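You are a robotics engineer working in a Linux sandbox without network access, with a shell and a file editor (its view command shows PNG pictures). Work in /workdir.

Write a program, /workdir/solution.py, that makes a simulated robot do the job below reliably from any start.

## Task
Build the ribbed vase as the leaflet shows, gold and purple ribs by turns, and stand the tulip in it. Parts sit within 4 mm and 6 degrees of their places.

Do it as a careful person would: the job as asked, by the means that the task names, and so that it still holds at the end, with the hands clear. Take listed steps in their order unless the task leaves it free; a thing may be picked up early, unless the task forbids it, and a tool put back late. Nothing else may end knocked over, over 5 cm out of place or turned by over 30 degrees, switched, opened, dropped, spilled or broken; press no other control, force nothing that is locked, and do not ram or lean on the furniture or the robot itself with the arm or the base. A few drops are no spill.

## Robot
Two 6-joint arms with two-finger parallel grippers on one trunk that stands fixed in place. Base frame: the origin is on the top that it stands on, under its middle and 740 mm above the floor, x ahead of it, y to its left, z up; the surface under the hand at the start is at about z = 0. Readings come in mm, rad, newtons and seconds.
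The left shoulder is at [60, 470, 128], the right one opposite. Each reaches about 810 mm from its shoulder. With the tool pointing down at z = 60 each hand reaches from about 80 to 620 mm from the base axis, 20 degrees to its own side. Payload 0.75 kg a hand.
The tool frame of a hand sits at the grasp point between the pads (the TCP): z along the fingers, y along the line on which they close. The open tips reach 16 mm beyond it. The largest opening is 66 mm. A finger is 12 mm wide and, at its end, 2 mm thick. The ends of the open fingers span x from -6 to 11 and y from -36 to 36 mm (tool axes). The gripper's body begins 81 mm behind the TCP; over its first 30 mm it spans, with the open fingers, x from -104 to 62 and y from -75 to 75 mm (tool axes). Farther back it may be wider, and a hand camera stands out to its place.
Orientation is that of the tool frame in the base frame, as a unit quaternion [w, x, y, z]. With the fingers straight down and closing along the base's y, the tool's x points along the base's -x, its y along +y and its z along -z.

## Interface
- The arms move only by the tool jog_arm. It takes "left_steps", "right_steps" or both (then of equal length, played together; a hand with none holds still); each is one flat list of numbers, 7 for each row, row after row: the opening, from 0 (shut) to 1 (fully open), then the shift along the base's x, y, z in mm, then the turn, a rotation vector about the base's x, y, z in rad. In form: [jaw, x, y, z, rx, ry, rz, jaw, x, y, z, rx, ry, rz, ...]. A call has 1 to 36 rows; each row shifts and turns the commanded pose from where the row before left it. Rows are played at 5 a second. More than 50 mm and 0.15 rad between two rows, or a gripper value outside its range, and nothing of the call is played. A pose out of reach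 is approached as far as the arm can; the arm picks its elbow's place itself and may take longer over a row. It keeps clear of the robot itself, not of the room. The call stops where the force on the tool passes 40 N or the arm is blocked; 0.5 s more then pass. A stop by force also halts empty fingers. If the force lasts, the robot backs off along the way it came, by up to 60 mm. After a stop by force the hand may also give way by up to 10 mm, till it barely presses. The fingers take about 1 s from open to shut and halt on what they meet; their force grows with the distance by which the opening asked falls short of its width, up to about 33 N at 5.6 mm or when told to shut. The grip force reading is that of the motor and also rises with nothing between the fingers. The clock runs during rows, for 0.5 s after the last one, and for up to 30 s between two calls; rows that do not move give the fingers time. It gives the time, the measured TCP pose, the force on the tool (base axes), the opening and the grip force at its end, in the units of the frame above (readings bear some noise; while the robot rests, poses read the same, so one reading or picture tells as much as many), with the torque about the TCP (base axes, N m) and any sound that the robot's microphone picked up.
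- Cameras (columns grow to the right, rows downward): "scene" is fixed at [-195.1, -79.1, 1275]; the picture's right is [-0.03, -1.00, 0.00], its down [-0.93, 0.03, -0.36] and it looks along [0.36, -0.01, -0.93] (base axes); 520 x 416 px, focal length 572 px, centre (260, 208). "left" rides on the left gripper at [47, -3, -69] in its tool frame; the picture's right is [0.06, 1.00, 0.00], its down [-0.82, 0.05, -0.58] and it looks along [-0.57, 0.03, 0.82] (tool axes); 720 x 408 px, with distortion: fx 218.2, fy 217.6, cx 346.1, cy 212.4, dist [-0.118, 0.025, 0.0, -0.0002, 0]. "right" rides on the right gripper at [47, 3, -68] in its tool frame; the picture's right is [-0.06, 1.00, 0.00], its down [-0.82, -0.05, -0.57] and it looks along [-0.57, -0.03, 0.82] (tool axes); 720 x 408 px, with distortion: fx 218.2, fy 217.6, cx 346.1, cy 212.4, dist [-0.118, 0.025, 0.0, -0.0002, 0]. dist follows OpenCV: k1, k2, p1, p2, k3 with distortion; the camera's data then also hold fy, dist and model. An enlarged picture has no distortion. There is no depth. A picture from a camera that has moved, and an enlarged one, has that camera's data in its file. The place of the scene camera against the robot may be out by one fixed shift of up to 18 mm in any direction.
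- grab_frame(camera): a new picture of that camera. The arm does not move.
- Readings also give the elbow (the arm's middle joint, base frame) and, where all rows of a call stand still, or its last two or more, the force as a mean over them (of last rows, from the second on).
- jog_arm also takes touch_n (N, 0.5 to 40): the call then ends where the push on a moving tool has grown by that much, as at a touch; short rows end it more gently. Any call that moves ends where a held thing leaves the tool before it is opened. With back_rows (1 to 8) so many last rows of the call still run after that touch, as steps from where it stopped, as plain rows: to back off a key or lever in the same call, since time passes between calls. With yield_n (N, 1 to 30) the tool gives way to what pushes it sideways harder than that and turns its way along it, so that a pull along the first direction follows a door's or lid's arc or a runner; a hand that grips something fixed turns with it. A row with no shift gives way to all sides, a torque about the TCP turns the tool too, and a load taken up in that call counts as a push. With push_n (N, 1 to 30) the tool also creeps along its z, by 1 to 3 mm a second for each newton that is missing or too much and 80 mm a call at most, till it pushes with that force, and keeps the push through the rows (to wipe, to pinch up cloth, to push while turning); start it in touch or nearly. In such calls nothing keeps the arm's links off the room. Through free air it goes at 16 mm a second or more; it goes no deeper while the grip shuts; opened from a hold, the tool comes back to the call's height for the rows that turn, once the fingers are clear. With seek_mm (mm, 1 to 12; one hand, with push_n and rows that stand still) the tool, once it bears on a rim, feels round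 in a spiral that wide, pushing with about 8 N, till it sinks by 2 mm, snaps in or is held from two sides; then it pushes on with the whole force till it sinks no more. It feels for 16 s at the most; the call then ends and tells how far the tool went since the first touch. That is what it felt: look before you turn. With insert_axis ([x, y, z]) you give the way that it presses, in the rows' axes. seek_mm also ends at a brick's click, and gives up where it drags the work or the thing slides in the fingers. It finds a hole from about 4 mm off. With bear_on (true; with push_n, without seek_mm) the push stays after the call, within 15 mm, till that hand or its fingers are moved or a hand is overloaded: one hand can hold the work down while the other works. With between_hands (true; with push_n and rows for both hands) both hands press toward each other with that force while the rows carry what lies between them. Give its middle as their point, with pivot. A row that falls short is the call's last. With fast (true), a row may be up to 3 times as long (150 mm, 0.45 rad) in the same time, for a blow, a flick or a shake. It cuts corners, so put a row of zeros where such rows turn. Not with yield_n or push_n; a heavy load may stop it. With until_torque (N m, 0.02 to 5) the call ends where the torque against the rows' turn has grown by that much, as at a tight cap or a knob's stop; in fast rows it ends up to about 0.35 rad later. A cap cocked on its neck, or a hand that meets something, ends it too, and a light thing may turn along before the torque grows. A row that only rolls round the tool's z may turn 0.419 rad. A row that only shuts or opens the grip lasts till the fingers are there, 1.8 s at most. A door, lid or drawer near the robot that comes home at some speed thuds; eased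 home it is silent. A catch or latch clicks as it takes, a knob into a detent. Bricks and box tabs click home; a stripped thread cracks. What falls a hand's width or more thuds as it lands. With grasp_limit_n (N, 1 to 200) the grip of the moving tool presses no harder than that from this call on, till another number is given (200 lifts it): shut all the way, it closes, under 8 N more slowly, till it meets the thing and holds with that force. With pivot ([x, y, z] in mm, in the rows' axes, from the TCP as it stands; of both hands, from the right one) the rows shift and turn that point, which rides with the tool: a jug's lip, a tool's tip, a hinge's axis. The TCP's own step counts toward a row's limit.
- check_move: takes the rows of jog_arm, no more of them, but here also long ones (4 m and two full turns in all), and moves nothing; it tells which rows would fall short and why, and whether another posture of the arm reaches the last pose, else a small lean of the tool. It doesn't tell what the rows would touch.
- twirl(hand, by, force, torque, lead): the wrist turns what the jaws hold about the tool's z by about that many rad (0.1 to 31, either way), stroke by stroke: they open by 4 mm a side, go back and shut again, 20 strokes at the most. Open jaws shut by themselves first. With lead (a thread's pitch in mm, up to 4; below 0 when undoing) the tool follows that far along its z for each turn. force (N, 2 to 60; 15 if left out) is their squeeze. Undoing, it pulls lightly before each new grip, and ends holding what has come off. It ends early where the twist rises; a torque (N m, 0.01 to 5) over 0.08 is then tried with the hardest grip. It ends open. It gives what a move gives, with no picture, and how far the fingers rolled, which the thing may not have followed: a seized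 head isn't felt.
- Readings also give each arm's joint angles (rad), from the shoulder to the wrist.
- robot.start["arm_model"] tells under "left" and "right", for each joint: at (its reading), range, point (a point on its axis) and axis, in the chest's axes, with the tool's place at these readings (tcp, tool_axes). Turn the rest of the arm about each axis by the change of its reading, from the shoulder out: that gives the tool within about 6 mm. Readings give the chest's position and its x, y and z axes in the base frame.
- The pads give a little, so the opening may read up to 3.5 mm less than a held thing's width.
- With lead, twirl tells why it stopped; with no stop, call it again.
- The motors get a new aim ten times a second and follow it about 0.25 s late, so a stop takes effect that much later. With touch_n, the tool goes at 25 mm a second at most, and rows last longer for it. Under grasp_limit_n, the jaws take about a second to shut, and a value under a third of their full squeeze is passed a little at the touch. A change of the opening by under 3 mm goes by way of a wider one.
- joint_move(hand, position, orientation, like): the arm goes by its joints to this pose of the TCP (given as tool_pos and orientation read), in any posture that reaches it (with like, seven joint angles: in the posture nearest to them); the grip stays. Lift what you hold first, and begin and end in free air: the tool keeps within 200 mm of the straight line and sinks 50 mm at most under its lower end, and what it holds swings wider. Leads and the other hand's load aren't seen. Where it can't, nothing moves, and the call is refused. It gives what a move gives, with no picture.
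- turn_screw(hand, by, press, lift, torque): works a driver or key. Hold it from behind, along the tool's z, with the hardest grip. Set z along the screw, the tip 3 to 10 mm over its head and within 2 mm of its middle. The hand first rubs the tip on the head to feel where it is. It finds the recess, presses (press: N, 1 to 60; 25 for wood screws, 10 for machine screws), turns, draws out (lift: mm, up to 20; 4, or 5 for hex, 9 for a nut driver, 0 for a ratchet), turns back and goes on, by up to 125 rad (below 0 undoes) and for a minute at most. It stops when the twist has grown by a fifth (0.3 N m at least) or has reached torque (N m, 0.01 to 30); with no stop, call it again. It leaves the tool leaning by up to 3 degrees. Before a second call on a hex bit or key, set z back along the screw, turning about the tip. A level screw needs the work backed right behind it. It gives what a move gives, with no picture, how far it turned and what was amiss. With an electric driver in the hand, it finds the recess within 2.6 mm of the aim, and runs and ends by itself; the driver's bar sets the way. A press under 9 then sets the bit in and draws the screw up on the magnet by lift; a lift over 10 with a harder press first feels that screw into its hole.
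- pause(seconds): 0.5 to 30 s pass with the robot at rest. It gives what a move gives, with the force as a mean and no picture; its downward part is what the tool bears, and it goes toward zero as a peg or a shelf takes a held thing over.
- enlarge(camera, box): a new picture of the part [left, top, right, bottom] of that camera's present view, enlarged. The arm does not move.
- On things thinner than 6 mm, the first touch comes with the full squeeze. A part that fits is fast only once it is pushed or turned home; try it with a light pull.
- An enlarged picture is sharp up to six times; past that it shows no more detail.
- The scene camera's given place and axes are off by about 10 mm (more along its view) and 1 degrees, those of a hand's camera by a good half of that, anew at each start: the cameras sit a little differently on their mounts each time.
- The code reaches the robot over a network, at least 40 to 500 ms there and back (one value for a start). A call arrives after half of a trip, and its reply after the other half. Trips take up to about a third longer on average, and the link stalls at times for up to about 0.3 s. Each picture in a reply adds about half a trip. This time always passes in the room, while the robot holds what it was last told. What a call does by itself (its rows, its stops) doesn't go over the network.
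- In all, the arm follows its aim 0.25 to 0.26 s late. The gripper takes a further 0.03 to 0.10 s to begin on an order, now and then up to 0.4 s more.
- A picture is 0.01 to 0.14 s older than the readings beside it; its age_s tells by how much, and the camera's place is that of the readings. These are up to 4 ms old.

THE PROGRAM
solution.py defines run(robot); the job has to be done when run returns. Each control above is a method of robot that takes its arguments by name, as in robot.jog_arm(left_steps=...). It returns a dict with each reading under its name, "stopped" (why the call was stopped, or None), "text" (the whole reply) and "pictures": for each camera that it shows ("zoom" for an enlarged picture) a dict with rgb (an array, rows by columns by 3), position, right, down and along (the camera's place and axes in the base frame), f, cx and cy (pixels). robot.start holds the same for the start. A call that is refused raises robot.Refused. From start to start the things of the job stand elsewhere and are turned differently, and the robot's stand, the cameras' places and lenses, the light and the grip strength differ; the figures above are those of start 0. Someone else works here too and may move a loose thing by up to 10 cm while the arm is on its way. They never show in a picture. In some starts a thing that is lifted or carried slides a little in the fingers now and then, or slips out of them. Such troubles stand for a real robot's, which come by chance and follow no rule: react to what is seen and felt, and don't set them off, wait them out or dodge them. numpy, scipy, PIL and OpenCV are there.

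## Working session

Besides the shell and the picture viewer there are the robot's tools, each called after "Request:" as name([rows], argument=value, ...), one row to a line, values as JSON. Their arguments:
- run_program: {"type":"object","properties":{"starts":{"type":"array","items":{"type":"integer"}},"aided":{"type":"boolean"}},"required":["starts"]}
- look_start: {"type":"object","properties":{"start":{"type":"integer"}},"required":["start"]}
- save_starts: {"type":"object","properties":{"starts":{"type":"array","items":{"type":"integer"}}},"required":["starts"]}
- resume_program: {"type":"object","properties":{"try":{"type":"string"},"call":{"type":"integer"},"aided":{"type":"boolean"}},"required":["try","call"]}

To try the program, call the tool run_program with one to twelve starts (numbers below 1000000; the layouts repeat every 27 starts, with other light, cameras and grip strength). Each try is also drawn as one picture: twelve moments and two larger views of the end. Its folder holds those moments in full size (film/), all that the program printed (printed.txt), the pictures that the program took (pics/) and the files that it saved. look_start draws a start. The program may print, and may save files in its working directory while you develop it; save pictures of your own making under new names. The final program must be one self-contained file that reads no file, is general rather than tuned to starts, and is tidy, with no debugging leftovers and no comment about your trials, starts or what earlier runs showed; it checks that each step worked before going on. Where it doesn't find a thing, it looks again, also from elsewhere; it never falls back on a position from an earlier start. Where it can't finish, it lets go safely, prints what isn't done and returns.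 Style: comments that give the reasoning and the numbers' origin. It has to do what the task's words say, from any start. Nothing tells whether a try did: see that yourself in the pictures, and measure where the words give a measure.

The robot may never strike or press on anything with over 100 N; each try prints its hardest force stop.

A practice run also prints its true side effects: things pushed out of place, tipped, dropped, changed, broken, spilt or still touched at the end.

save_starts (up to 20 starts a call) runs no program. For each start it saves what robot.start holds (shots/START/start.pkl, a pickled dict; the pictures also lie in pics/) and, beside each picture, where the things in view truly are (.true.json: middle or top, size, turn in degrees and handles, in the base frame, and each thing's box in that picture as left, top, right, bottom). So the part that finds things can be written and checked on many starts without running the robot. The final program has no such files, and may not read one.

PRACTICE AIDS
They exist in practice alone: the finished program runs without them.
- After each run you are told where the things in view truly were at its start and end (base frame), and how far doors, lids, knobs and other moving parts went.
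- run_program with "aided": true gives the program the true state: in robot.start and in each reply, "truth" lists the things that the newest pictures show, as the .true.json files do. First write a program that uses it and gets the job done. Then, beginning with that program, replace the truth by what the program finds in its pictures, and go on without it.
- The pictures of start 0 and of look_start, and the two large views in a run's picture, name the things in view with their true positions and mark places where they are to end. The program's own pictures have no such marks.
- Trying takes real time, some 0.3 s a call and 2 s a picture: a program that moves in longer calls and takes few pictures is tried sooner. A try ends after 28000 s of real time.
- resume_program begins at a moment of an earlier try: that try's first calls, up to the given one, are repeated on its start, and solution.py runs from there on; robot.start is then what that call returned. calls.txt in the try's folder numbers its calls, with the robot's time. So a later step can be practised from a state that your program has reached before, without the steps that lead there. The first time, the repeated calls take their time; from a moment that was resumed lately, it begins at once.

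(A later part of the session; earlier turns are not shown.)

```bash
cd /workdir; cat src/a_base.py src/b_arm.py
```

```text
"""Build the ribbed vase and stand the tulip in it."""
import copy
import functools
import itertools
import math
from collections import Counter, namedtuple

import cv2
import numpy as np
from scipy import ndimage as ndi
from scipy.sparse.csgraph import dijkstra
from scipy.spatial import ConvexHull
from scipy.spatial.transform import Rotation

BOARD_Z = 8.0
BOARD_BOX = (-115.0, 165.0, -320.0, 320.0)
PITCH = 20.0
GRID_ORIGIN = np.array([5.0, 0.0])
FOOT_R, FOOT_TOP = 64.0, 30.0
EX, EY, EZ = np.eye(3)
DOWN = np.diag([-1.0, 1.0, -1.0])


class Trouble(Exception):
    """A step that cannot be finished."""


# ---------------------------------------------------------------- geometry

def vec(*parts):
    return np.hstack(parts).astype(float)


def unit(a):
    return a / np.maximum(np.linalg.norm(a, axis=-1, keepdims=True), 1e-12)


def norm(a):
    return float(np.linalg.norm(a))


def turn(w):
    return cv2.Rodrigues(np.asarray(w, float))[0]


def rotvec(R):
    return Rotation.from_matrix(R).as_rotvec()


def about(axis, degrees):
    return turn(axis * math.radians(degrees))


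def heading(degrees):
    return vec(math.cos(math.radians(degrees)), math.sin(math.radians(degrees)), 0)


def wrap(angle, period=2 * math.pi):
    return (angle + period / 2) % period - period / 2


def ramp(value, zero, one):
    return np.clip((value - zero) / (one - zero), 0, 1)


class Pose:
    """A rigid frame: its origin p and its axes, the columns of R."""

    def __init__(self, p=(0, 0, 0), R=np.eye(3)):
        self.p, self.R = np.array(p, float), np.array(R, float)

    def __matmul__(self, other):
        return Pose(self.p + self.R @ other.p, self.R @ other.R)

    def __call__(self, points):
        return np.asarray(points, float) @ self.R.T + self.p

    def inv(self):
        return Pose(-self.R.T @ self.p, self.R.T)

    def shifted(self, *d):
        return Pose(self.p + vec(*d), self.R)

    def nudged(self, step):
        """Shifted by step[:3] and turned about its own origin by step[3:]."""
        return Pose(self.p + step[:3], turn(step[3:]) @ self.R)

    def to(self, other):
        """The step that nudges this frame onto the other."""
        return vec(other.p - self.p, rotvec(other.R @ self.R.T))


# ----------------------------------------------------------------- cameras

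class View:
    """A picture, its lens, and the pose from which it was taken."""

    def __init__(self, pic):
        self.rgb = np.asarray(pic["rgb"])
        self.size = np.array(self.rgb.shape[1::-1])
        self.f = vec(pic["f"], pic.get("fy", pic["f"]))
        # The given centre counts from the pixels' edges, arrays from their middles.
        self.centre = vec(pic["cx"], pic["cy"]) - 0.5
        self.dist = np.zeros(4) if pic.get("dist") is None else np.array(pic["dist"])[:4]
        u, _, vt = np.linalg.svd(np.array([pic["right"], pic["down"], pic["along"]], float).T)
        self.read = Pose(pic["position"], u @ vt)
        self.pose = self.read
        self.tool = None

    def _distort(self, xy):
        k1, k2, p1, p2 = self.dist
        x, y = xy[..., 0], xy[..., 1]
        r2 = x * x + y * y
        gain = 1 + k1 * r2 + k2 * r2 * r2
        return np.stack([x * gain + 2 * p1 * x * y + p2 * (r2 + 2 * x * x),
                         y * gain + 2 * p2 * x * y + p1 * (r2 + 2 * y * y)], -1)

    def pixels(self, points, pose=None):
        c = (pose or self.pose).inv()(points)
        return self._distort(c[..., :2] / np.maximum(c[..., 2:], 1.0)) * self.f + self.centre

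    def sights(self, uv):
        """Unit lines of sight through these pixels, in the camera's own axes."""
        seen = (np.asarray(uv, float) - self.centre) / self.f
        xy = seen.copy()
        for _ in range(12):
            xy += 0.8 * (seen - self._distort(xy))
        return unit(np.concatenate([xy, np.ones_like(xy[..., :1])], -1))

    def rays(self, uv):
        return self.sights(uv) @ self.pose.R.T

    def on_level(self, uv, z):
        rays = self.rays(uv)
        return self.pose.p + rays * ((z - self.pose.p[2]) / np.minimum(rays[..., 2:], -1e-3))

    def shows(self, uv, margin=2):
        return np.all((uv >= margin) & (uv <= self.size - 1 - margin), -1)

    def log_colours(self, blur):
        """Logarithms turn the light's strength and cast into mere offsets."""
        return np.log(cv2.GaussianBlur(self.rgb.astype(np.float32), (0, 0), blur) + 6)


def sample(image, uv):
    """Bilinear values of an image at pixel places of any shape."""
    flat = np.clip(uv.reshape(-1, 2), -1e4, 1e4)[:, ::-1].T
    if image.ndim == 2:
        return ndi.map_coordinates(image, flat, order=1, mode="nearest").reshape(uv.shape[:-1])
    return np.stack([sample(image[..., c], uv) for c in range(image.shape[2])], -1)


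# ------------------------------------------- the camera's place over the mat

def mat_mask(view):
    """The pixels that have the mat's teal, judged against this picture's own teal."""
    g = view.log_colours(1.0)
    green, blue, light = g[..., 1] - g[..., 0], g[..., 2] - g[..., 1], g.mean(2)
    seed = (green > 0.12) & (abs(blue) < 0.3) & (light > 3.1) & (light < 5.0)
    if seed.sum() < 300:
        return np.zeros(seed.shape, bool)
    green0 = np.percentile(green[seed], 65)
    seed &= green > 0.7 * green0
    blue0, light0 = np.median(blue[seed]), np.median(light[seed])
    return ((green > 0.55 * green0) & (abs(blue - blue0) < 0.14)
            & (light > light0 - 0.9) & (light < light0 + 0.6))


def grid_points(view, mat, sigma):
    """Points on the mat's pale lines: pixel places, directions and weights."""
    g = np.log(view.rgb.astype(np.float32).mean(2) + 6)
    gx, gy, xx, xy, yy = (ndi.gaussian_filter(g, sigma, order=o)
                          for o in ((0, 1), (1, 0), (0, 2), (1, 1), (2, 0)))
    spread = np.hypot((xx - yy) / 2, xy)
    across, along = (xx + yy) / 2 - spread, (xx + yy) / 2 + spread
    angle = 0.5 * np.arctan2(-2 * xy, yy - xx)
    nx, ny = np.cos(angle), np.sin(angle)
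    crest = -(gx * nx + gy * ny) / np.minimum(across, -1e-9)
    dx, dy, strength = crest * nx, crest * ny, -across * sigma ** 2
    ok = (ndi.binary_erosion(mat, iterations=int(2 * sigma + 0.5)) & (abs(dx) <= 0.5) & (abs(dy) <= 0.5)
          & (abs(along) < 0.5 * abs(across)) & (strength > 0.006))
    # Grain makes crests too, but only a line's neighbours share its direction.
    w = np.where(ok, strength, 0)
    c2, s2, total = (ndi.gaussian_filter(w * k, 2 * sigma) for k in (np.cos(2 * angle), np.sin(2 * angle), 1))
    smooth = 0.5 * np.arctan2(s2, c2)
    ok &= (np.hypot(c2, s2) > 0.6 * total) & (np.cos(2 * (smooth - angle)) > 0.6)
    rows, cols = np.nonzero(ok)
    best = np.argsort(-strength[ok])[:5000]
    uv = np.stack([cols + dx[ok], rows + dy[ok]], 1)[best]
    tangent = np.stack([-np.sin(smooth[ok]), np.cos(smooth[ok])], 1)[best]
    weight = strength[ok][best]
    return uv, tangent, np.minimum(weight / np.percentile(weight, 70), 1) if len(weight) else weight


def square_to_grid(R, sights, normals, weight):
    """Turn the camera till the lines run along the board's axes, wherever they lie.

    Gives the new axes, which coordinate each point's line fixes, and which points agree."""
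    index = np.arange(len(sights))
    for width in (0.2, 0.15, 0.1, 0.07, 0.05, 0.04, 0.04):
        n = normals @ R.T
        scale = np.sqrt(np.maximum(1 - (sights @ R.T)[:, :2] ** 2, 0.05))
        axis = np.argmin(abs(n[:, :2] / scale), 1)
        miss = (n[:, :2] / scale)[index, axis]
        J = np.cross(n, np.eye(3)[axis]) / scale[index, axis][:, None]
        Jw = J.T * (weight / (1 + (miss / width) ** 2) ** 2)
        R = turn(-np.linalg.solve(Jw @ J + 0.3 * np.eye(3), Jw @ miss)) @ R
    return R, 1 - axis, (abs(miss) < 0.2) & ((sights @ R.T)[:, 2] < -0.25)


def fit_grid(pose, sights, coord, weight, apart, focal):
    """Pull the points onto their nearest lines, on a patch that grows from one spot."""
    index = np.arange(len(sights))
    for width, reach in ((2, 50), (1.5, 60), (1.5, 80), (1, 110), (1, 150), (1, 220),
                         (1, 400), (0.7, 2000), (0.5, 2000), (0.5, 2000)):
        rays = sights @ pose.R.T
        length = (pose.p[2] - BOARD_Z) / np.maximum(-rays[:, 2], 0.05)
        off = wrap(pose.p[coord] + rays[index, coord] * length - GRID_ORIGIN[coord], PITCH)
        slope = np.eye(3)[coord]
        slope[:, 2] = rays[index, coord] / np.maximum(-rays[:, 2], 0.05)
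        per_mm = focal / (length * np.linalg.norm(slope, axis=1))
        miss = off * per_mm
        J = np.hstack([slope, np.cross(rays * length[:, None], slope)]) * per_mm[:, None]
        Jw = J.T * (weight / (1 + (miss / width) ** 2) ** 2 * (PITCH * per_mm > 4) * (apart < reach))
        info = Jw @ J
        pose = pose.nudged(-np.linalg.solve(info + np.diag([1e-2] * 3 + [3e3] * 3), Jw @ miss))
    return float(weight @ (abs(miss) < 0.5) / weight.sum()), pose, info


def misplaced_teal(view, mat, pose, shifts):
    """For each shift of the camera, the share of teal that would lie where no mat can show."""
    rows, cols = np.nonzero(ndi.binary_erosion(mat, iterations=2)[::3, ::3])
    step = max(1, len(rows) // 2500)
    rays = view.sights(3.0 * np.stack([cols, rows], 1)[::step]) @ pose.R.T
    rays = rays[rays[:, 2] < -0.15]
    eye = (pose.p + shifts)[:, None]
    low, high = (eye[..., :2] + rays[:, :2] * ((z - eye[..., 2:]) / rays[:, 2:]) for z in (BOARD_Z, FOOT_TOP))
    x, y = low[..., 0], low[..., 1]
    x0, x1, y0, y1 = BOARD_BOX
    wrong = (x < x0 - 2) | (x > x1 + 2) | (y < y0 - 2) | (y > y1 + 2)
    wrong |= (abs(x + 30) < 17) & (abs(abs(y) - 190) < 66)
    wrong |= ((abs(x - 100) < 18) & (abs(y - 150) < 18)) | ((abs(x - 100) < 15) & (abs(y + 140) < 15))
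    wrong |= np.minimum(np.hypot(x, y), np.linalg.norm(high, axis=-1)) < FOOT_R - 2
    return wrong.mean(1)


def locate_camera(view, guess, cells):
    """The camera's true pose over the mat and that pose's covariance, or None.

    The grid gives the pose but for whole squares; `cells` is how many squares the guess
    may be out, which the outlines of the mat and of the things on it then settle."""
    mat = mat_mask(view)
    height = guess.p[2] - BOARD_Z
    sigma = float(np.clip(0.4 * view.f[0] / max(height, 50), 1, 3))
    uv, tangent, weight = grid_points(view, mat, sigma)
    if len(uv) < 150:
        return None
    sights = view.sights(uv)
    R, coord, keep = square_to_grid(guess.R, sights, unit(np.cross(sights, view.sights(uv + tangent))), weight)
    if min((keep & (coord == 0)).sum(), (keep & (coord == 1)).sum()) < 50:
        return None
    sights, coord, weight = sights[keep], coord[keep], weight[keep]
    rays = sights @ R.T
    flat = rays[:, :2] / -rays[:, 2:]
    own = flat[np.arange(len(flat)), coord]
    spots = flat[::max(1, len(flat) // 40)]
    near = np.exp(-((spots[:, None] - flat) ** 2).sum(2) * (height / 70) ** 2) * weight * rays[:, 2] ** 2
    order = np.argsort(-np.minimum(near[:, coord == 0].sum(1), near[:, coord == 1].sum(1)))
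    best = (0.0, None, None)
    for spot in order[:25:5]:
        # Round one spot, the lines' spacing gives the height and their phase the place.
        heights = height + np.arange(-30.0, 31.0)
        waves = np.exp(2j * np.pi / PITCH * np.outer(heights, own)) * near[spot]
        sums = np.stack([waves[:, coord == k].sum(1) for k in (0, 1)], 1)
        k = np.argmax(abs(sums).sum(1))
        xy = guess.p[:2] + wrap(GRID_ORIGIN - np.angle(sums[k]) * PITCH / (2 * np.pi) - guess.p[:2], PITCH)
        apart = np.linalg.norm(flat - spots[spot], axis=1) * height
        fit = fit_grid(Pose(vec(xy, heights[k] + BOARD_Z), R), sights, coord, weight, apart, view.f[0] / sigma)
        best = max(best, fit, key=lambda f: f[0])
        if best[0] > 0.85:
            break
    share, pose, info = best
    if share < 0.75:
        return None
    pose = pose.shifted(np.round((guess.p - pose.p)[:2] / PITCH) * PITCH, 0)
    if cells:
        span = range(-cells, cells + 1)
        shifts = PITCH * np.array([(i, j, 0) for i in span for j in span])
        wrong = misplaced_teal(view, mat, pose, shifts)
        first, second = np.argsort(wrong)[:2]
        if wrong[second] - wrong[first] < 0.008:
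            return None
        pose = pose.shifted(shifts[first])
    # Neighbouring points share their errors, so each counts as good to 0.6 px only.
    return pose, 0.36 * np.linalg.inv(info + 1e-6 * np.eye(6))


# -------------------------------------------------------------------- arms

MAX_GAP = 66.0


class Arm:
    """One arm: its kinematics, the errors of its readings, and its motion.

    "Read" poses are those of the robot's readings, in the base frame. All others are true
    poses in the board's frame."""

    # The error model and how far each part may be out: the shoulder's place and turn on the
    # board, five joints' zero points, their bending under the hand's weight, the camera's seat.
    SPREAD = vec([300, 300, 2, 0.008, 0.008, 0.1], [0.015, 0.015, 0.05, 0.05, 0.05], [0.002, 0.003, 0.008, 0.008, 0.008],
                 [5, 5, 5], [0.008] * 3)

    # The motors' stiffness in N m per rad, from how the readings of force and pose go together.
    SERVO = vec(43, 125, 135, 10.4, 37, 30)
    # In rad: half of the dead band that friction gives each joint, and its sag for each unit of _weight.
    BAND = vec(0.004, 0.015, 0.008, 0.005, 0.005, 0.002)
    SAG = vec(0, -0.005, -0.003, 0, 0, 0)

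    def __init__(self, link, side):
        self.link, self.side = link, side
        self.sign = 1 if side == "right" else -1
        model = link.state["arm_model"][side]
        points, at = np.array(model["point"]) + link.state["chest position"], model["at"]
        self.shoulder = points[1]
        upper, fore = points[3] - points[1], points[5] - points[3]
        self.lengths = norm(upper), norm(fore), norm(np.subtract(model["tcp"], model["point"][5]))
        # Joints are counted here by the links' own directions; the upper arm is cranked.
        self.crank = at[3] - math.acos(unit(upper) @ unit(fore))
        self.limits = np.sort([self._joints(r) for r in np.array(model["range"]).T], 0)
        # A nearly straight elbow or wrist makes small moves of the tool into wild ones of the joints.
        self.limits[0, [2, 4]] = 0.3
        self.jaw = 1.0
        self.last_fix = self.teal = None
        self.errors = np.zeros(len(self.SPREAD))
        self.fixes, self.trail, self.snags = [], [], []
        self.mounts = [self.read_pose().inv() @ View(link.state["pictures"][side]).read]
        self.read_mount = self.mounts[0]
        # At the start the arm has sunk to about three quarters of its sag.
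        self.command = self.joints() + 0.75 * self._sag(self.joints())
        self.bias, self.anchors = np.zeros(6), math.inf

    # ---- readings

    def reading(self, name):
        return self.link.state[self.side + "_" + name]

    def read_pose(self):
        w, x, y, z = self.reading("orientation")
        return Pose(self.reading("tool_pos"), Rotation.from_quat([x, y, z, w]).as_matrix())

    def _joints(self, r):
        return vec(self.sign * r[0], r[1] + self.crank, r[3] - self.crank, self.sign * r[4], r[5], self.sign * r[6])

    def joints(self, read=None):
        """The joint angles; the pose is read more finely than they are."""
        coarse = self._joints(self.reading("joint angles"))
        fine = self.inverse(read or self.read_pose())
        return coarse if fine is None or abs(fine - coarse).max() > 0.02 else fine

    def pose(self, q=None):
        """The tool's true pose; near the last fix on the grid, that fix mends what the model missed."""
        q = self.joints() if q is None else q
        pose = self.true_pose(q)
        if self.last_fix is not None:
            there, mend = self.last_fix
            pose = pose @ Pose().nudged(mend * math.exp(-(self.travel(q, there) / 200) ** 2))
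        return pose

    def gap(self):
        return self.reading("finger_gap")

    # ---- kinematics

    def chain(self, q):
        """The tool's read pose, and a point on each joint's axis with that axis."""
        base = turn(EZ * q[0])
        fore = base @ turn(EY * (q[1] + q[2]))
        rolled = fore @ turn(EZ * q[3])
        R = rolled @ turn(EY * q[4]) @ turn(EZ * q[5])
        elbow = self.shoulder + base @ vec(math.sin(q[1]), 0, math.cos(q[1])) * self.lengths[0]
        wrist = elbow + fore[:, 2] * self.lengths[1]
        return (Pose(wrist + R[:, 2] * self.lengths[2], R),
                np.array([self.shoulder, self.shoulder, elbow, wrist, wrist, wrist]),
                np.array([EZ, base[:, 1], base[:, 1], fore[:, 2], rolled[:, 1], R[:, 2]]))

    def inverse(self, read):
        """Joint angles for a read pose, with the elbow up and the wrist bent as at the start; or None."""
        l1, l2, l3 = self.lengths
        w = read.p - l3 * read.R[:, 2] - self.shoulder
        cos_bend = (w @ w - l1 * l1 - l2 * l2) / (2 * l1 * l2)
        if abs(cos_bend) >= 1:
            return None
        swing, bend = math.atan2(w[1], w[0]), math.acos(cos_bend)
        lean = math.atan2(norm(w[:2]), w[2]) - math.atan2(l2 * math.sin(bend), l1 + l2 * cos_bend)
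        M = (turn(EZ * swing) @ turn(EY * (lean + bend))).T @ read.R
        roll, pitch = math.atan2(M[1, 2], M[0, 2]), math.acos(min(max(M[2, 2], -1), 1))
        return np.array([swing, lean, bend, roll, pitch, math.atan2(M[2, 1], -M[2, 0])])

    def _weight(self, q):
        """The pull of the hand's weight on each joint, as a lever in units of 100 mm."""
        tool, points, axes = self.chain(q)
        lever = tool((-15, 0, -110)) - points
        return (axes[:, 1] * lever[:, 0] - axes[:, 0] * lever[:, 1]) / 100

    def joint_errors(self, q, errors):
        return vec(0, errors[6:11] + errors[11:16] * self._weight(q)[1:])

    def base(self, errors=None):
        errors = self.errors if errors is None else errors
        return Pose(self.shoulder).nudged(errors[:6]) @ Pose(-self.shoulder)

    def mount(self, errors=None):
        return self.read_mount.nudged((self.errors if errors is None else errors)[16:])

    def true_pose(self, q, errors=None):
        errors = self.errors if errors is None else errors
        return self.base(errors) @ self.chain(q + self.joint_errors(q, errors))[0]

    def solve(self, pose, margin=0.1):
        """The joint readings at which the tool truly has this pose; None if out of reach."""
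        q = self.inverse(self.base().inv() @ pose)
        if q is None:
            return None
        q = q - self.joint_errors(q, self.errors)
        return q if np.all((q > self.limits[0] + margin) & (q < self.limits[1] - margin)) else None

    def awkwardness(self, q):
        """Straight elbows and wrists move the tool less finely; near a stop there is no travel left for corrections.

        An elbow bent by under 0.55 rad has less than 15 mm of reach to spare."""
        slack = np.minimum(q - self.limits[0], self.limits[1] - q)
        return (5 * max(0, 0.7 - q[2]) + 40 * max(0, 0.55 - q[2]) + 4 * max(0, 0.7 - q[4]) + 0.4 * abs(q[3])
                + 2 * max(0, abs(q[5]) - 2.6) + 100 * np.maximum(0, 0.14 - slack).sum())

    # ---- calibration

    def learn(self, q, camera, covariance):
        """Refit the error model with one more true pose of the camera."""
        # The model itself holds to about 0.2 mm and 0.03 degrees.
        root = np.linalg.cholesky(np.linalg.inv(covariance + np.diag([0.2 ** 2] * 3 + [0.0005 ** 2] * 3))).T
        # The first fix tells where the mat lies. Once the model is good to 2 mm, a wider miss
        # means that the mat has slid, as it can under a push, and the older fixes slide along.
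        guess = self.true_pose(q) @ self.mount()
        x, y, yaw = np.linalg.lstsq(root[:, [0, 1, 5]], root @ guess.to(camera), rcond=None)[0]
        share = ramp(norm((x, y, 200 * yaw)), 2.5, 3.5) * (len(self.fixes) > 8) if self.fixes else 1
        self.slide(guess.nudged(share * vec(x, y, 0, 0, 0, yaw)) @ guess.inv())
        self.fixes.append((q, self._weight(q), camera, root))
        self.refit()

    def slide(self, move):
        """Move the arm against the mat, and all its fixes with it."""
        self.errors[:6] = Pose(self.shoulder).to(move @ self.base() @ Pose(self.shoulder))
        self.fixes = [(q, weight, move @ camera, root) for q, weight, camera, root in self.fixes]

    def refit(self):
        for _ in range(3):
            e = self.errors
            H, g = np.diag(self.SPREAD ** -2), -e * self.SPREAD ** -2
            base, mount = self.base(), self.mount()
            for q, weight, camera, root in self.fixes:
                tool, points, axes = self.chain(q + vec(0, e[6:11] + e[11:16] * weight[1:]))
                tool, points, axes = base @ tool, base(points), axes @ base.R.T
                seen = tool @ mount
                by_base = np.hstack([np.cross(np.eye(3), seen.p - points[0]), np.eye(3)]).T
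                by_joint = np.hstack([np.cross(axes, seen.p - points), axes])[1:].T
                J = root @ np.hstack([np.eye(6)[:, :3], by_base, by_joint, by_joint * weight[1:], np.kron(np.eye(2), tool.R)])
                miss = root @ seen.to(camera)
                trust = 1 / math.sqrt(1 + miss @ miss / 12)
                H, g = H + trust * J.T @ J, g + trust * J.T @ miss
            self.errors = e + np.linalg.solve(H, g)

    def look(self, box=None, cells=0):
        """Take a picture. Its pose comes from the mat's grid if that shows, else from the model."""
        if box is None:
            view = View(self.link.call("grab_frame", camera=self.side)["pictures"][self.side])
        else:
            view = View(self.link.call("enlarge", camera=self.side, box=box)["pictures"]["zoom"])
        return self.place_view(view, cells)

    def place_view(self, view, cells=0):
        if len(self.mounts) < 7:
            self.mounts.append(self.read_pose().inv() @ view.read)
            self.read_mount = self.mounts[0].nudged(np.mean([self.mounts[0].to(m) for m in self.mounts], 0))
        q = self.joints(view.read @ self.read_mount.inv())
        guess = self.true_pose(q) @ self.mount()
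        fix = locate_camera(view, guess, cells)
        view.fixed = fix is not None and (cells > 0 or norm((fix[0].p - guess.p) * [1, 1, 0.6]) < 7)
        if view.fixed:
            self.learn(q, *fix)
            # Where the grid says little, as along the line of sight, the model fills in.
            guess, loose = self.true_pose(q) @ self.mount(), np.diag([0.5 ** 2] * 3 + [0.002 ** 2] * 3)
            seen = guess.nudged(loose @ np.linalg.solve(loose + fix[1], guess.to(fix[0])))
            self.last_fix = q, Pose().to(self.true_pose(q).inv() @ seen @ self.mount().inv())
        view.tool, view.teal = self.pose(q), self.teal
        view.pose = view.tool @ self.mount()
        return view

    # ---- motion

    def _sag(self, q):
        """How far the command must lie above the joints to carry the arm's weight."""
        return self.SAG * self._weight(q)

    def anchor(self):
        """Find the command again after a stop has changed it.

        The motors' torques tell the lag, but only to 3 mm and 0.01 rad, so this keeps a running mean."""
        q = self.joints()
        _, points, axes = self.chain(q)
        lever = (points[3] - points) / 1000
        torques = -(axes * (self.reading("torque") + np.cross(lever, self.reading("wrist_force")))).sum(1)
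        self.anchors += 1
        self.command = self.command + (q + self._sag(q) + torques / self.SERVO - self.command) / self.anchors

    def rows_along(self, path):
        """A row for each set of joint angles, led by what each joint's friction takes.

        The last rows let the arm come to rest and then take the lead off, or it would creep on."""
        q, commands = self.joints(), []
        for ahead in path:
            # A joint with little way to go is led by less than it needs to slide. It creeps
            # then, which is slow, but hardly feels the noise of the motors' aims.
            way = (ahead - q) * min(len(path), 4)
            lead = self.BAND * (0.65 * np.tanh(way / 0.0015) + 0.3 * np.tanh(way / 0.008))
            commands.append(ahead + self._sag(ahead) + self.bias + lead)
            q = ahead
        commands += [commands[-1]] * 3 + [commands[-1] - lead]
        poses = [self.chain(c)[0] for c in [self.command] + commands]
        self.command, rows = commands[-1], []
        for step in (a.to(b) for a, b in zip(poses, poses[1:])):
            # A row may take 50 mm and 0.15 rad at most.
            count = 1 + int(max(norm(step[:3]) / 49, norm(step[3:]) / 0.145))
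            rows += [vec(self.jaw, step / count)] * count
        return rows

    def follow(self, path, free=True):
        return self.link.follow({self: path}, free)

    def set_jaw(self, gap, **options):
        self.jaw = float(np.clip(gap / MAX_GAP, 0, 1))
        self.link.call("jog_arm", **{self.side + "_steps": [self.jaw, 0, 0, 0, 0, 0, 0] * 2}, **options)

    def sweep(self, corners, speed=32.0):
        """Joint angles, row by row, through these corners; slow at the end, still at each corner."""
        q, path = self.joints(), []
        for corner in corners:
            count = math.ceil(max(self.travel(q, corner) / speed, abs(corner - q)[1:].sum() / 0.2, 1))
            probe = [self.chain(q + t * (corner - q))[0] for t in np.linspace(0, 1, count + 1)]
            count = math.ceil(count * max(1, *(norm(a.to(b)[3:]) / 0.1 for a, b in zip(probe, probe[1:]))))
            steps = np.cumsum(vec(0.4, np.ones(count), 0.5, 0.2))
            path += [q + t * (corner - q) for t in steps / steps[-1]]
            q = corner
        return path

    @staticmethod
    def travel(q0, q1):
        """About how far the hand moves between two postures, from each joint's lever in mm."""
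        return np.linalg.norm((q1 - q0) * vec(520, 480, 400, 260, 260, 110), axis=-1)

    def toward(self, q, goal, point=np.zeros(3)):
        """Joint angles near q for a tool pose, of which this point (tool axes) matters most."""
        for _ in range(4):
            tool, points, axes = self.chain(q + self.joint_errors(q, self.errors))
            base, here = self.base(), self.pose(q)
            J = np.hstack([np.cross(axes, tool(point) - points) @ base.R.T, 60 * axes @ base.R.T]).T
            miss = vec(goal(point) - here(point), 60 * here.to(goal)[3:])
            q = q + np.linalg.solve(J.T @ J + 10 * np.eye(6), J.T @ miss)
        return q

    def glide(self, goal, speed=10.0, free=True):
        """Take the tool straight to a pose near by; speed is in mm a row."""
        q, here = self.joints(), self.pose()
        step = here.to(goal)
        count = max(1, math.ceil(max(norm(step[:3]), 200 * norm(step[3:])) / speed))
        shares = np.cumsum(vec(np.ones(count), [0.4] * (speed > 4 and count > 1)))
        path = []
        for share in shares / shares[-1]:
            q = self.toward(q, here.nudged(share * step))
            path.append(q)
        return self.follow(path, free)

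    def settle(self, goal, point=np.zeros(3), within=0.5, tries=5):
        """Bring a point of the tool to its place in that pose; gives what is still missing."""
        for _ in range(tries):
            if norm((goal(point) - self.pose()(point)) * [1, 1, 0.4]) < within:
                break
            self.glide(goal, 4)
        return goal(point) - self.pose()(point)


class Link:
    """The robot, with its newest readings."""

    def __init__(self, robot):
        self.robot = robot
        self.state = dict(robot.start)

    def call(self, name, **arguments):
        try:
            reply = getattr(self.robot, name)(**arguments)
        except self.robot.Refused as refusal:
            raise Trouble(f"{name} was refused: {refusal}") from refusal
        self.state.update(reply)
        return reply

    def follow(self, paths, free=True):
        """Move arms along their joint paths together; gives why they were cut short, or None.

        `free` says that they touch nothing, so that what they miss tells of their friction."""
        rows = {arm: arm.rows_along(path) for arm, path in paths.items()}
        count = max(map(len, rows.values()))
        rows = {arm: r + [vec(arm.jaw, np.zeros(6))] * (count - len(r)) for arm, r in rows.items()}
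        # Long moves are split so that the last call has the rows that matter.
        for end in range(count % 36 or 36, count + 1, 36):
            reply = self.call("jog_arm", **{arm.side + "_steps": np.ravel(r[max(end - 36, 0):end]).tolist()
                                            for arm, r in rows.items()})
            if stopped := reply["stopped"] or ("out of reach" if "out of reach" in reply["text"] else None):
                break
        for arm, path in paths.items():
            if stopped:
                arm.bias, arm.anchors = np.zeros(6), 0
            elif free:
                arm.bias += 0.45 * np.clip(path[-1] - arm.joints(), -0.01, 0.01)
            if arm.anchors < 16:
                arm.anchor()
        return stopped
```

```bash
cd /workdir; cat src/c_world.py src/d_see.py
```

```text
# ------------------------------------------------------------------ shapes

FAR = 40.0  # Gaps wider than this are all alike to the planner.


class Shape:
    """A solid made of convex pieces, each given by its corners."""

    def __init__(self, *pieces):
        self.pieces, planes, points = [], [], []
        for piece in pieces:
            hull = ConvexHull(piece)
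            self.pieces.append(hull.points[hull.vertices])
            planes.append(np.unique(np.round(hull.equations, 4), axis=0))
            creased = abs(hull.equations[hull.neighbors, :3] - hull.equations[:, None, :3]).max(2) > 0.01
            for face, k in zip(*np.nonzero(creased & (hull.neighbors > np.arange(len(creased))[:, None]))):
                a, b = hull.points[np.delete(hull.simplices[face], k)]
                points.append(np.linspace(a, b, int(norm(b - a) / 9) + 2))
        self.planes, self.starts = np.vstack(planes), np.cumsum([0] + [len(p) for p in planes[:-1]])
        self.corners, self.points = np.vstack(self.pieces), np.unique(np.round(np.vstack(points), 1), axis=0)
        self.low, self.high = self.corners.min(0), self.corners.max(0)
        self.centre, self.radius = (self.low + self.high) / 2, norm(self.high - self.low) / 2

    def distance(self, points):
        """The least distance of these points from the solid; below zero inside it."""
        points = points[np.all((points > self.low - FAR) & (points < self.high + FAR), 1)]
        heights = points @ self.planes[:, :3].T + self.planes[:, 3]
        return np.maximum.reduceat(heights, self.starts, 1).min(initial=FAR)

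    def covers(self, eye, points, grown=0.0, reach=1.0):
        """Which lines from the eye meet the solid within `reach` times the way to their points."""
        rate = (points - eye) @ self.planes[:, :3].T
        at = (grown - self.planes @ vec(eye, 1)) / np.where(abs(rate) < 1e-9, 1e-9, rate)
        enter = np.maximum.reduceat(np.where(rate <= -1e-9, at, 0), self.starts, 1)
        leave = np.minimum.reduceat(np.where(rate > -1e-9, at, reach), self.starts, 1)
        # A piece round the eye is the camera's own housing.
        return np.any((enter > 0) & (enter < np.minimum(leave, reach)), 1)


def box(xs, ys, zs):
    return np.array(list(itertools.product(xs, ys, zs)), float)


def plate(outline, half):
    return np.array([(x, y, z) for x, z in outline for y in (-half, half)], float)


def lathe(profile, sides=16, facets=None):
    """Corners of a turned piece, set a little out so that its mean radius is the given one."""
    grow = 1 + (math.pi / sides) ** 2 / 3
    return np.array([grow * r * heading(360 * k / sides) + z * EZ for r, z in profile for k in facets or range(sides)])


@functools.cache
def hand_shape(gap):
    """Fingers, rail, camera, drive block and motor in tool axes, as the other hand's camera measures them."""
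    sections = (((-1, 9), (0, 2), 15.5), ((-8, 12), (0, 8), 0), ((-17, 17), (2.5, 20), -20),
                ((-25, 25), (4, 26), -35), ((-28, 28), (6, 27), -50), ((-24, 24), (7, 27), -80))
    finger = np.vstack([box(xs, ys, [z]) for xs, ys, z in sections]) + EY * gap / 2
    return Shape(finger, finger * [1, -1, 1], box((-25, 19), (-75, 75), (-98, -80)),
                 box((19, 64), (-20, 20), (-100, -66)), box((-110, -25), (-25, 25), (-138, -93)),
                 box((-40, 25), (-28, 28), (-215, -98)))


FOREARM = Shape(box((-35, 35), (-35, 35), (-300, 15)))


class Thing:
    def __init__(self, shape, pose=Pose()):
        self.shape, self.pose = shape, pose

    def middle(self):
        return self.pose(self.shape.centre)

    def gap_to(self, others):
        """The clearance from the nearest of these: own edges against their faces, their corners against own."""
        least = FAR
        for other in others:
            seen = other.pose.inv() @ self.pose
            centre = seen(self.shape.centre)
            if norm(centre - np.clip(centre, other.shape.low, other.shape.high)) < self.shape.radius + least:
                least = min(least, other.shape.distance(seen(self.shape.points)),
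                            self.shape.distance(seen.inv()(other.shape.corners)))
        return least


def hidden(eye, points, things, grown=1.5):
    covered = np.zeros(len(points), bool)
    for thing in things:
        back = thing.pose.inv()
        covered |= thing.shape.covers(back(eye), back(points), grown)
    return covered


# --------------------------------------------------------------- the parts

# `tool` is the tool's pose in the part's frame; the gaps are those to come in with, of the part
# itself and to let go with; `cost` ranks the grasps by how surely they put the part in.
Grasp = namedtuple("Grasp", "tool opening width release cost")

# `face` is what of the shape has the colour; `tip` goes in first; `spins` leave the part looking
# the same; `lying` are the ways it rests on a level surface; `play` is how far its middle may
# be measured off its place, along its own x and y.
Kind = namedtuple("Kind", "colour shape face tip spins lying grasps play", defaults=[(4, 4)])


def pinches(spots, tilts, gaps, backs=((0, 0),), frame=np.eye(3)):
    """Grasps at spots on a part; the fingers close along the frame's y, tilt about it and stop
    short of the spot by a back. Each spot, tilt and back comes with its cost."""
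    return [Grasp(Pose(spot, frame @ about(EY, tilt) @ DOWN @ about(EZ, flip)) @ Pose(-back * EZ), *gaps, a + b + c)
            for spot, a in spots for tilt, b in tilts for back, c in backs for flip in (0, 180)]


def make_kinds():
    """The kit's parts, measured in enlarged pictures against the mat's grid; z is up in the vase."""
    one, round_ = [Pose()], [Pose(R=about(EZ, a)) for a in range(0, 360, 15)]

    # A rib's origin is over the middle of its tab, with x toward its belly.
    body = plate([(-22.6, 0), (13.9, 0), (22.1, 12), (28.8, 26), (32, 39), (32.6, 51), (30.9, 63), (26.4, 76),
                  (18.8, 88), (8.4, 99), (-5.6, 112), (-22.6, 112)], 2.5)
    horn = plate([(-22.6, 111), (-14.2, 111), (-14.2, 123), (-17.8, 131), (-22, 131)], 2.5)
    tab = plate([(-11, 1), (11, 1), (11, -12), (9.5, -15), (-9.5, -15), (-11, -12)], 2.5)
    # Held low and right over the tab, a push on the tab does not turn it in the fingers.
    gaps = 26, 5.5, 17
    grasps = pinches([((x, 0, h), abs(x) / 4 + (h - 60) / 12) for x in (0, 6) for h in (60, 70, 80, 90)],
                     [(t, abs(t) / 25) for t in range(-45, 46, 15)], gaps)
    # Grasps at its ends leave the middle free for the other hand.
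    grasps += pinches([((-14, 0, 102), 10)], [(-75, 0), (-55, 0), (-35, 0)], gaps)
    grasps += pinches([((6, 0, 28), 6), ((16, 0, 28), 9)], [(55, 0), (65, 0), (75, 0)], gaps)
    grasps += pinches([((-12, 0, 28), 9)], [(-55, 0), (-65, 0), (-75, 0)], gaps)
    # One that lies flat can only be taken across its width, with the fingertips: at its widest, or else nearer an end.
    for side, (spot, cost, gaps) in itertools.product((90, -90), (
            ((5, 0, 48), 16, (66, 55, 66)), ((0, 0, -7), 24, (36, 22, 34)), ((2.4, 0, 80), 32, (64, 49, 62)))):
        grasps += pinches([(spot, cost)], [(55, 0), (90, 0), (125, 0)], gaps, [(9, 1), (12, 0)], about(EZ, side))
    flat = [Pose((0, 0, 3), about(EX, a)) for a in (90, -90)]
    # Leaning inward by 2.5 mm it would bar the tube's way; sideways the slot lets it lean by 2 mm at most.
    rib = Kind(None, Shape(body, horn, tab), Shape(body, horn), -15 * EZ, one, flat, grasps, (2.5, 5))

    # In the vase only 11 mm of the tube stand out over the ribs, so the fingertips take its very end.
    shape, gaps = Shape(lathe([(12, 0), (12, 158)])), (46, 24, 34)
    grasps = pinches([((0, 0, 150), 0), ((0, 0, 152), 1.5)], [(30, 1), (45, 0), (60, 0), (75, 0.5)], gaps, [(4, 0), (7, 0.5)])
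    grasps += pinches([((0, 0, 80), 8)], [(90, 0)], gaps, [(4, 0)])
    tube = Kind("teal", shape, shape, 0 * EZ, round_, [Pose((0, 0, 12), about(EX, 90))], grasps)

    # The fingertips reach 15.5 beyond the TCP and have to stay above the collar's lower face.
    shape = Shape(*(lathe(box((23.5, 29.5), (0, 13), [0])[:, :2], 24, (k, k + 1)) for k in range(24)))
    grasps = pinches([((0, 0, 17.5), 0), ((0, 0, 19.5), 2)], [(0, 0), (20, 1.5)], (66, 59, 66))
    collar = Kind("yellow", shape, shape, 0 * EZ, round_, one, grasps)

    # Where the stem lies flat on the mat, the fingertips can pass its middle by no more than its radius.
    shape = Shape(lathe([(4, 0), (4, 180)], 8), lathe([(5, 178.5), (14, 187), (17, 198), (15, 209), (8, 222)], 12))
    grasps = pinches([((0, 0, h), (164 - h) / 16) for h in (164, 150, 136, 115, 90, 65)], [(70, 0.5), (90, 0)],
                     (26, 8, 22), [(1, 0), (5, 1), (8, 2), (10.5, 4)])
    tulip = Kind("tulip", shape, shape, 0 * EZ, round_, [Pose((0, 0, 4), about(EX, 86.3))], grasps, (12, 12))
    return rib._replace(colour="gold"), rib._replace(colour="purple"), tube, collar, tulip


GOLD, PURPLE, TUBE, COLLAR, TULIP = make_kinds()

# A place for a part: its pose there, the heights over it at which the part enters something
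# narrow, the offset from which it sets out, and the heights from which it may be let go.
Seat = namedtuple("Seat", "name pose entries gate drops", defaults=[(0,)])


class Part(Thing):
    """`seat` is what it stands in, `last_seat` what it was last in or over; `doubt` calls for a new look."""

    def __init__(self, name, kind, seat=None):
        super().__init__(kind.shape, seat and seat.pose)
        self.name, self.kind, self.seat, self.last_seat = name, kind, seat, seat
        self.doubt, self.last_seen = seat is None, np.zeros(3)

    def offset(self, seat):
        """How far its middle lies beside its place in a seat, in units of its play, and above it; and its lean in degrees."""
        off = seat.pose.inv() @ self.pose
        miss = off(self.shape.centre) - self.shape.centre
        return norm(miss[:2] / self.kind.play), miss[2], math.degrees(math.acos(min(off.R[2, 2], 1)))


def rack_seat(y, yaw):
    return Seat(f"rack {y}", Pose((-30, y, 26), about(EZ, yaw)), [15], vec(0, 0, 32))


RACK_PLACES = (135, 190, 245, -135, -190, -245)
SLOT_RADIUS = 36.2
SLOT_ANGLES = range(30, 360, 60)
HOLDER = Seat("holder", Pose((100, 150, BOARD_Z)), [30], vec(0, 0, 48))
FLOOR = [Thing(Shape(box((-500, 700), (-800, 800), (-20, 0)))), Thing(Shape(box(BOARD_BOX[:2], BOARD_BOX[2:], (0, BOARD_Z))))]
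FIXTURES = [Thing(Shape(piece)) for piece in (
    box((-52, -8), (122, 258), (0, 26)), box((-52, -8), (-258, -122), (0, 26)),  # racks
    box((79, 121), (129, 171), (0, 38)), box((82, 118), (-158, -122), (0, 43)))]  # the tube's and the tulip's holders
FIXTURES.append(Thing(Shape(*(box((64, 76), (-15, 15), (0, 22)) @ about(EZ, a) for a in (45, 135, 225, 315)))))
FOOT = Shape(lathe([(FOOT_R, -22), (FOOT_R, 0)], 32))
FOOT_HOLES = Shape(lathe([(12.4, -0.1), (12.4, 0)], 24),
                   *(box((24.95, 47.45), (-2.75, 2.75), (-0.1, 0)) @ about(EZ, a).T for a in SLOT_ANGLES))
# The leaflet leans back by 30 degrees from its lower edge; it is taken to be wider than the board.
LEAFLET = Shape(plate([(0, 0), (195, 0), (155, 268)], 380))
# The camera's pole and the arms' stands in the base frame; their feet are 30 mm too large, as the robot itself shuns them by so much.
STANDS = Shape(lathe([(82, 0), (82, 35), (55, 55)]), lathe([(30, 0), (30, 1000)], 8),
               *(lathe([(138, 0), (138, 45), (100, 105)], 12) + (60, y, 0) for y in (470, -470)))


# ------------------------------------------------------------------- paths

def backed(tool, by):
    return tool @ Pose(-by * EZ)


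def limb(arm, q, gap):
    """An arm's hand and forearm at these joint angles."""
    tool, points, axes = arm.chain(q + arm.joint_errors(q, arm.errors))
    fore = Pose(points[3], np.column_stack([np.cross(axes[2], axes[3]), axes[2], axes[3]]))
    return [Thing(hand_shape(round(gap)), arm.base() @ tool), Thing(FOREARM, arm.base() @ fore)]


def route(arm, goal, clearance, margin=14.0):
    """Corners of a short joint path to the goal that keeps its distance from everything; or None.

    Random postures round the direct way are joined up, and only those legs are checked that
    the shortest way through them would use."""
    start, rng = arm.joints(), np.random.default_rng(0)
    nodes, ends = [start, goal], [(q, clearance(q) - 1.5) for q in (start, goal)]

    def spare(q):
        # Next to a tight start or goal, less than the margin has to do.
        return clearance(q) - min(margin, *(gap + 0.15 * arm.travel(q, end) for end, gap in ends))

    @functools.cache
    def is_free(i, j):
        length, done = arm.travel(nodes[i], nodes[j]), 3.0
        while done < length:
            room = spare(nodes[i] + (nodes[j] - nodes[i]) * done / length)
            if room < 0:
                return False
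            done += max(4.0, 0.7 * room)
        return True

    blocked = set()
    for scatter in (0, 0.6, 1.0, 1.5, 0):
        while True:
            cost = arm.travel(np.array(nodes)[:, None], np.array(nodes)) + 30
            for i, j in blocked:
                cost[i, j] = cost[j, i] = 0
            before = dijkstra(cost, indices=1, return_predecessors=True)[1]
            if before[0] < 0:
                break
            way = [0]
            while way[-1] != 1:
                way.append(int(before[way[-1]]))
            bad = next((leg for leg in zip(way, way[1:]) if not is_free(*sorted(leg))), None)
            if bad is None:
                arm.trail += [nodes[i] for i in way[:-1]]
                return [nodes[i] for i in way[1:]]
            blocked.add(bad)
        if scatter:
            tools = [arm.true_pose(start + np.clip(rng.uniform(-0.4, 1.4), 0, 1) * (goal - start)).nudged(
                scatter * vec(rng.normal(0, 45, 2), rng.uniform(-20, 130), rng.normal(0, 0.1, 3))) for _ in range(25)]
        else:
            # Mostly it does to back off and rise at both ends, leaning toward the shoulder where reach runs out.
            tools = [backed(tool, back).shifted(unit(arm.base()(arm.shoulder) - tool.p)[:2] * inward, rise)
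                     for tool in (arm.true_pose(q) for q in (start, (start + goal) / 2, goal))
                     for back, rise, inward in ((0, 50, 0), (0, 110, 0), (0, 150, 0), (0, 110, 60), (0, 160, 110),
                                                (30, 20, 0), (30, 140, 0))]
        # The way it came is a way out, too.
        nodes += [q for q in [*map(arm.solve, tools), *arm.trail[-8:] * (scatter == 0.6)] if q is not None and spare(q) > 0]
    return route(arm, goal, clearance, 8.0) if margin > 8 else None


# ------------------------------------------------------------------ seeing

def likeness(view, colour):
    """How much each pixel has a part's colour, from 0 to 1.

    Colours are taken against the mat's in the same camera, which cancels its cast and brightness."""
    g = view.log_colours(0.8) - view.teal
    red, blue, light = g[..., 0] - g[..., 1], g[..., 2] - g[..., 1], g[..., 1]
    if colour == "purple":
        return ramp(red, 0.35, 0.6) * ramp(blue, 0.05, 0.3)
    if colour == "gold":
        return ramp(red, 0.3, 0.5) * ramp(blue, -0.42, -0.68) * ramp(light, 0.6, 0.3)
    if colour == "yellow":
        return ramp(red, 0.25, 0.42) * ramp(blue, -0.32, -0.58)
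    if colour == "teal":
        # The tube is a little greener than the mat; its lit rim is far paler.
        return ramp(red, 0.33, 0.17) * np.maximum(ramp(blue, -0.035, -0.085) * ramp(light, -1.6, -1.1), ramp(light, 0.55, 0.75))
    if colour == "tulip":
        return np.maximum(ramp(red, 0.3, 0.1) * ramp(blue, -0.14, -0.32), ramp(red, 0.75, 1.0) * ramp(blue, -0.3, -0.12))
    if colour == "marble":
        return ramp(red, 0.12, 0.25) * ramp(blue, -0.36, -0.24) * ramp(light, -0.7, -0.3)
    if colour == "paper":
        return ramp(blue, -0.2, -0.06) * ramp(light, 0.2, 0.5)
    return ramp(light, np.percentile(light, 90) - 0.1, np.percentile(light, 90) - 0.5)


def filled(like, size):
    """A likeness without its holes of under `size` pixels across: the ribs are set with bits of mirror."""
    _, labels, stats, _ = cv2.connectedComponentsWithStats((like < 0.4).astype(np.uint8), connectivity=4)
    small = stats[:, 2:4].max(1) < size
    small[0] = False
    return np.maximum(like, ndi.binary_dilation(small[labels]))


def outline(shape, eye, spacing=3.0):
    """Points on a shape's outline as seen from the eye, each with the direction out of it."""
    ahead = unit(shape.centre - eye)
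    across = np.linalg.svd(ahead[None])[2][1:]
    points, outward = [], []
    for piece in shape.pieces:
        flat = (piece - eye) @ across.T / np.maximum((piece - eye) @ ahead, 1)[:, None]
        ring = piece[cv2.convexHull(1000 * flat.astype(np.float32), returnPoints=False)[:, 0]]
        edges = np.roll(ring, -1, 0) - ring
        normals = unit(np.cross(edges, ring - eye))
        normals *= np.sign(((ring - piece.mean(0)) * normals).sum(1))[:, None]
        counts = np.round(np.linalg.norm(np.cross(edges, ahead), axis=1) / spacing + 0.2).astype(int)
        shares = np.hstack([(np.arange(n) + 0.5) / max(n, 1) for n in counts])
        points.append(np.repeat(ring, counts, 0) + np.repeat(edges, counts, 0) * shares[:, None])
        outward.append(np.repeat(normals, counts, 0))
    points, outward = np.vstack(points), np.vstack(outward)
    keep = ~shape.covers(eye, points + 0.8 * outward, reach=9.0)
    return points[keep], outward[keep]


def edges_near(view, like, pose, shape, reach):
    """The visible points of an outline, and for each how far out the picture's edge lies and how clear it is."""
    points, outward = outline(shape, pose.inv()(view.pose.p))
    points, outward = pose(points), outward @ pose.R.T
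    keep = view.shows(view.pixels(points), 5) & ~hidden(view.pose.p, points, view.blockers)
    keep &= (points - view.pose.p) @ view.pose.R[:, 2] > 0.35 * np.linalg.norm(points - view.pose.p, axis=1)
    points, outward = points[keep], outward[keep]
    pixel = norm(pose(shape.centre) - view.pose.p) / view.f[0]
    step = max(0.5 * pixel, reach / 30)
    width = max(2, round(max(1.5, 2 * pixel) / step))
    offsets = step * np.arange(-(n := round(reach / step) + width + 1), n + 1)
    sums = np.cumsum(sample(like, view.pixels(points[:, None] + offsets[:, None] * outward[:, None])), 1) / width
    drop = 2 * sums[:, width:-width] - sums[:, :-2 * width] - sums[:, 2 * width:]
    offsets = offsets[width:-width] + step / 2
    best = np.argmax((drop - 0.25 * (offsets / reach) ** 2)[:, 1:-1], 1) + 1
    left, top, right = (drop[np.arange(len(best)), best + k] for k in (-1, 0, 1))
    shift = np.clip(0.5 * (right - left) / np.maximum(2 * top - left - right, 1e-6), -1, 1)
    miss = offsets[best] + step * shift
    if reach < 3:
        # Blur lets a bright ground eat into a colour; the true edge is where the light itself is half way.
        steps = np.linspace(-3.5, 3.5, 15) * pixel
        light = sample(view.rgb.astype(np.float32), view.pixels(points[:, None] + (miss[:, None] + steps)[..., None] * outward[:, None])) ** 2.2
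        contrast = light[:, :2].mean(1) - (ground := light[:, -2:].mean(1))
        inside = np.clip(np.einsum("nkc,nc->nk", light - ground[:, None], contrast) / ((contrast ** 2).sum(1, keepdims=True) + 1e-9), 0, 1)
        miss = miss + np.clip((inside.mean(1) - 0.5) * 15 * (steps[1] - steps[0]), -2 * pixel, 2 * pixel)
    return points, outward, miss, ramp(top, 0.15, 0.5), pixel


def fit(views, colour, shape, guess, spread, pivot=None):
    """The pose at which a shape's outline lies on the edges of its colour, and the share of it that does.

    `spread` says how far the guess may be out, in mm along and degrees about the axes of the
    `pivot` frame; without one, those of the board at the shape's middle."""
    spread = vec(spread[:3], np.radians(spread[3:]))
    frame = start = pivot or Pose(guess(shape.centre))
    offset, axes = start.inv() @ guess, np.kron(np.eye(2), start.R)
    prior = axes @ np.diag(spread ** -2) @ axes.T
    likes = [likeness(view, colour) for view in views]
    if colour in ("gold", "purple"):
        likes = [filled(like, 16 * view.f[0] / norm(start.p - view.pose.p)) for view, like in zip(views, likes)]
    wide = min(2 * norm(spread[:3]) + norm(spread[3:]) * shape.radius, 14.0)
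    for reach in np.maximum(wide * vec(1, 1, 0.7, 0.5, 0.3, 0.2, 0.1, 0), 2.0):
        found = [edges_near(view, like, frame @ offset, shape, reach) for view, like in zip(views, likes)]
        points, outward, miss, clear = (np.concatenate([f[k] for f in found]) for k in range(4))
        pixel = np.concatenate([np.full(len(f[0]), f[4]) for f in found])
        J = np.hstack([outward, np.cross(points - frame.p, outward)])
        step, drift = np.zeros(6), start.to(frame)
        for width in reach * vec(1, 0.5, 0.25):
            # Neighbouring points share their errors, so each counts as three times less sure than it is.
            Jw = J.T * clear / (9 * (0.06 + 0.1 * pixel ** 2)) / (1 + ((miss - J @ step) / (width + 0.5 * pixel)) ** 2) ** 2
            step = np.linalg.solve(Jw @ J + prior, Jw @ miss - prior @ drift)
        frame = frame.nudged(step)
    agree = (clear > 0.5) & (abs(miss - J @ step) < 0.8 + pixel)
    return frame @ offset, agree.sum() / max(len(agree), 40)


def lying_guesses(view, kind):
    """The (score, pose) pairs on the table at which the part's shadow, cast from the camera, best matches its colour."""
    cell, span, eye, level = 2.0, np.arange(-260.0, 261.0, 2.0), view.pose.p, 14.0
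    ground = np.stack(np.broadcast_arrays(eye[0] + span[:, None], eye[1] + span, level), -1)
    uv = view.pixels(ground)
    like = (sample(likeness(view, kind.colour), uv) * view.shows(uv)).astype(np.float32)
    like[unit(ground - eye) @ view.pose.R[:, 2] < 0.4] = 0
    rows, cols = np.nonzero(like > 0.1)
    known = hidden(eye, ground[rows, cols], view.blockers, 2.0)
    like[rows[known], cols[known]] = 0
    if like.sum() < 20:
        return []

    def peak(score):
        return ground[np.unravel_index(np.argmax(score), score.shape)]

    # Which way the shadow falls is taken from where the colour is thickest.
    away = peak(cv2.GaussianBlur(like, (0, 0), 8)) - eye
    # A fallen rib can also come to rest on an edge, upright or leaning.
    rolls = range(0, 180, 45) if kind.shape is GOLD.shape else [0]
    half, guesses = int(kind.shape.radius / cell) + 15, []
    for lying, roll, yaw in itertools.product(kind.lying, rolls, [0] if kind is COLLAR else range(0, 360, 6)):
        pose = Pose(R=about(EZ, yaw) @ lying.R @ about(EZ, roll))
        pose = pose.shifted(-pose(kind.shape.centre)[:2], BOARD_Z - pose(kind.shape.corners)[:, 2].min())
        mask = np.zeros((2 * half + 1, 2 * half + 1), np.float32)
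        for corners in map(pose, kind.face.pieces):
            shadow = corners + (corners + away) * (corners[:, 2:] - level) / (eye[2] - corners[:, 2:])
            cv2.fillConvexPoly(mask, cv2.convexHull(np.round(shadow[:, 1::-1] / cell + half).astype(np.int32)), 1)
        rim = cv2.dilate(mask, np.ones((9, 9))) - cv2.dilate(mask, np.ones((3, 3)))
        score = cv2.filter2D(like, -1, mask / mask.sum() - rim / rim.sum(), borderType=cv2.BORDER_CONSTANT)
        spot = peak(score)[:2]
        on_mat = np.all((spot > BOARD_BOX[::2]) & (spot < BOARD_BOX[1::2]))
        guesses.append((score.max(), pose.shifted(spot, 0 if on_mat else 2 - BOARD_Z)))
    # Bare wood scores up to 0.1 for the gold parts.
    return [guess for guess in sorted(guesses, key=lambda g: -g[0])[:3 * len(rolls)] if guess[0] > 0.15]


def mouth_is_at_bottom(view, pose):
    """Whether a fallen tube lies end for end to this pose: at its mouth, the bore and the rim differ in shade."""
    light, ring = view.log_colours(1.0).mean(2), np.array([heading(a) for a in range(0, 360, 20)])
    for end, outward in ((158 * EZ, 1), (0 * EZ, -1)):
        if outward * pose.R[:, 2] @ unit(view.pose.p - pose(end)) > 0.4:
            bore, rim = (np.median(sample(light, view.pixels(pose(end + r * ring)))) for r in (3.5, 10.4))
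            return (abs(bore - rim) > 0.08) == (outward < 0)
    return False


def leaflet_pose(views):
    """Where the leaflet's lower edge runs: the line beyond the mat at which wood turns to paper."""
    xs, ys, slopes = np.arange(160.0, 260.0), np.arange(-100.0, 81.0, 6.0), np.radians(np.arange(-4.0, 4.1))
    ground = np.stack(np.broadcast_arrays(xs[:, None] - slopes[:, None, None] * ys, ys, 0.0), -1)
    paper = np.zeros(ground.shape[:2])
    for view in views:
        uv = view.pixels(ground)
        ahead = unit(ground - view.pose.p) @ view.pose.R[:, 2] > 0.4
        paper += (sample(likeness(view, "paper"), uv) * (view.shows(uv) & ahead).all(1, keepdims=True)).mean(2)
    rise = paper[:, 6:] - paper[:, :-6]
    k, i = np.unravel_index(np.argmax(rise), rise.shape)
    # Unseen, it is taken to stand as near as it can: at the mat's edge.
    return Pose((xs[i + 3], 0, 0), turn(EZ * slopes[k])) if rise.max() > 0.5 else Pose((BOARD_BOX[1], 0, 0))
```

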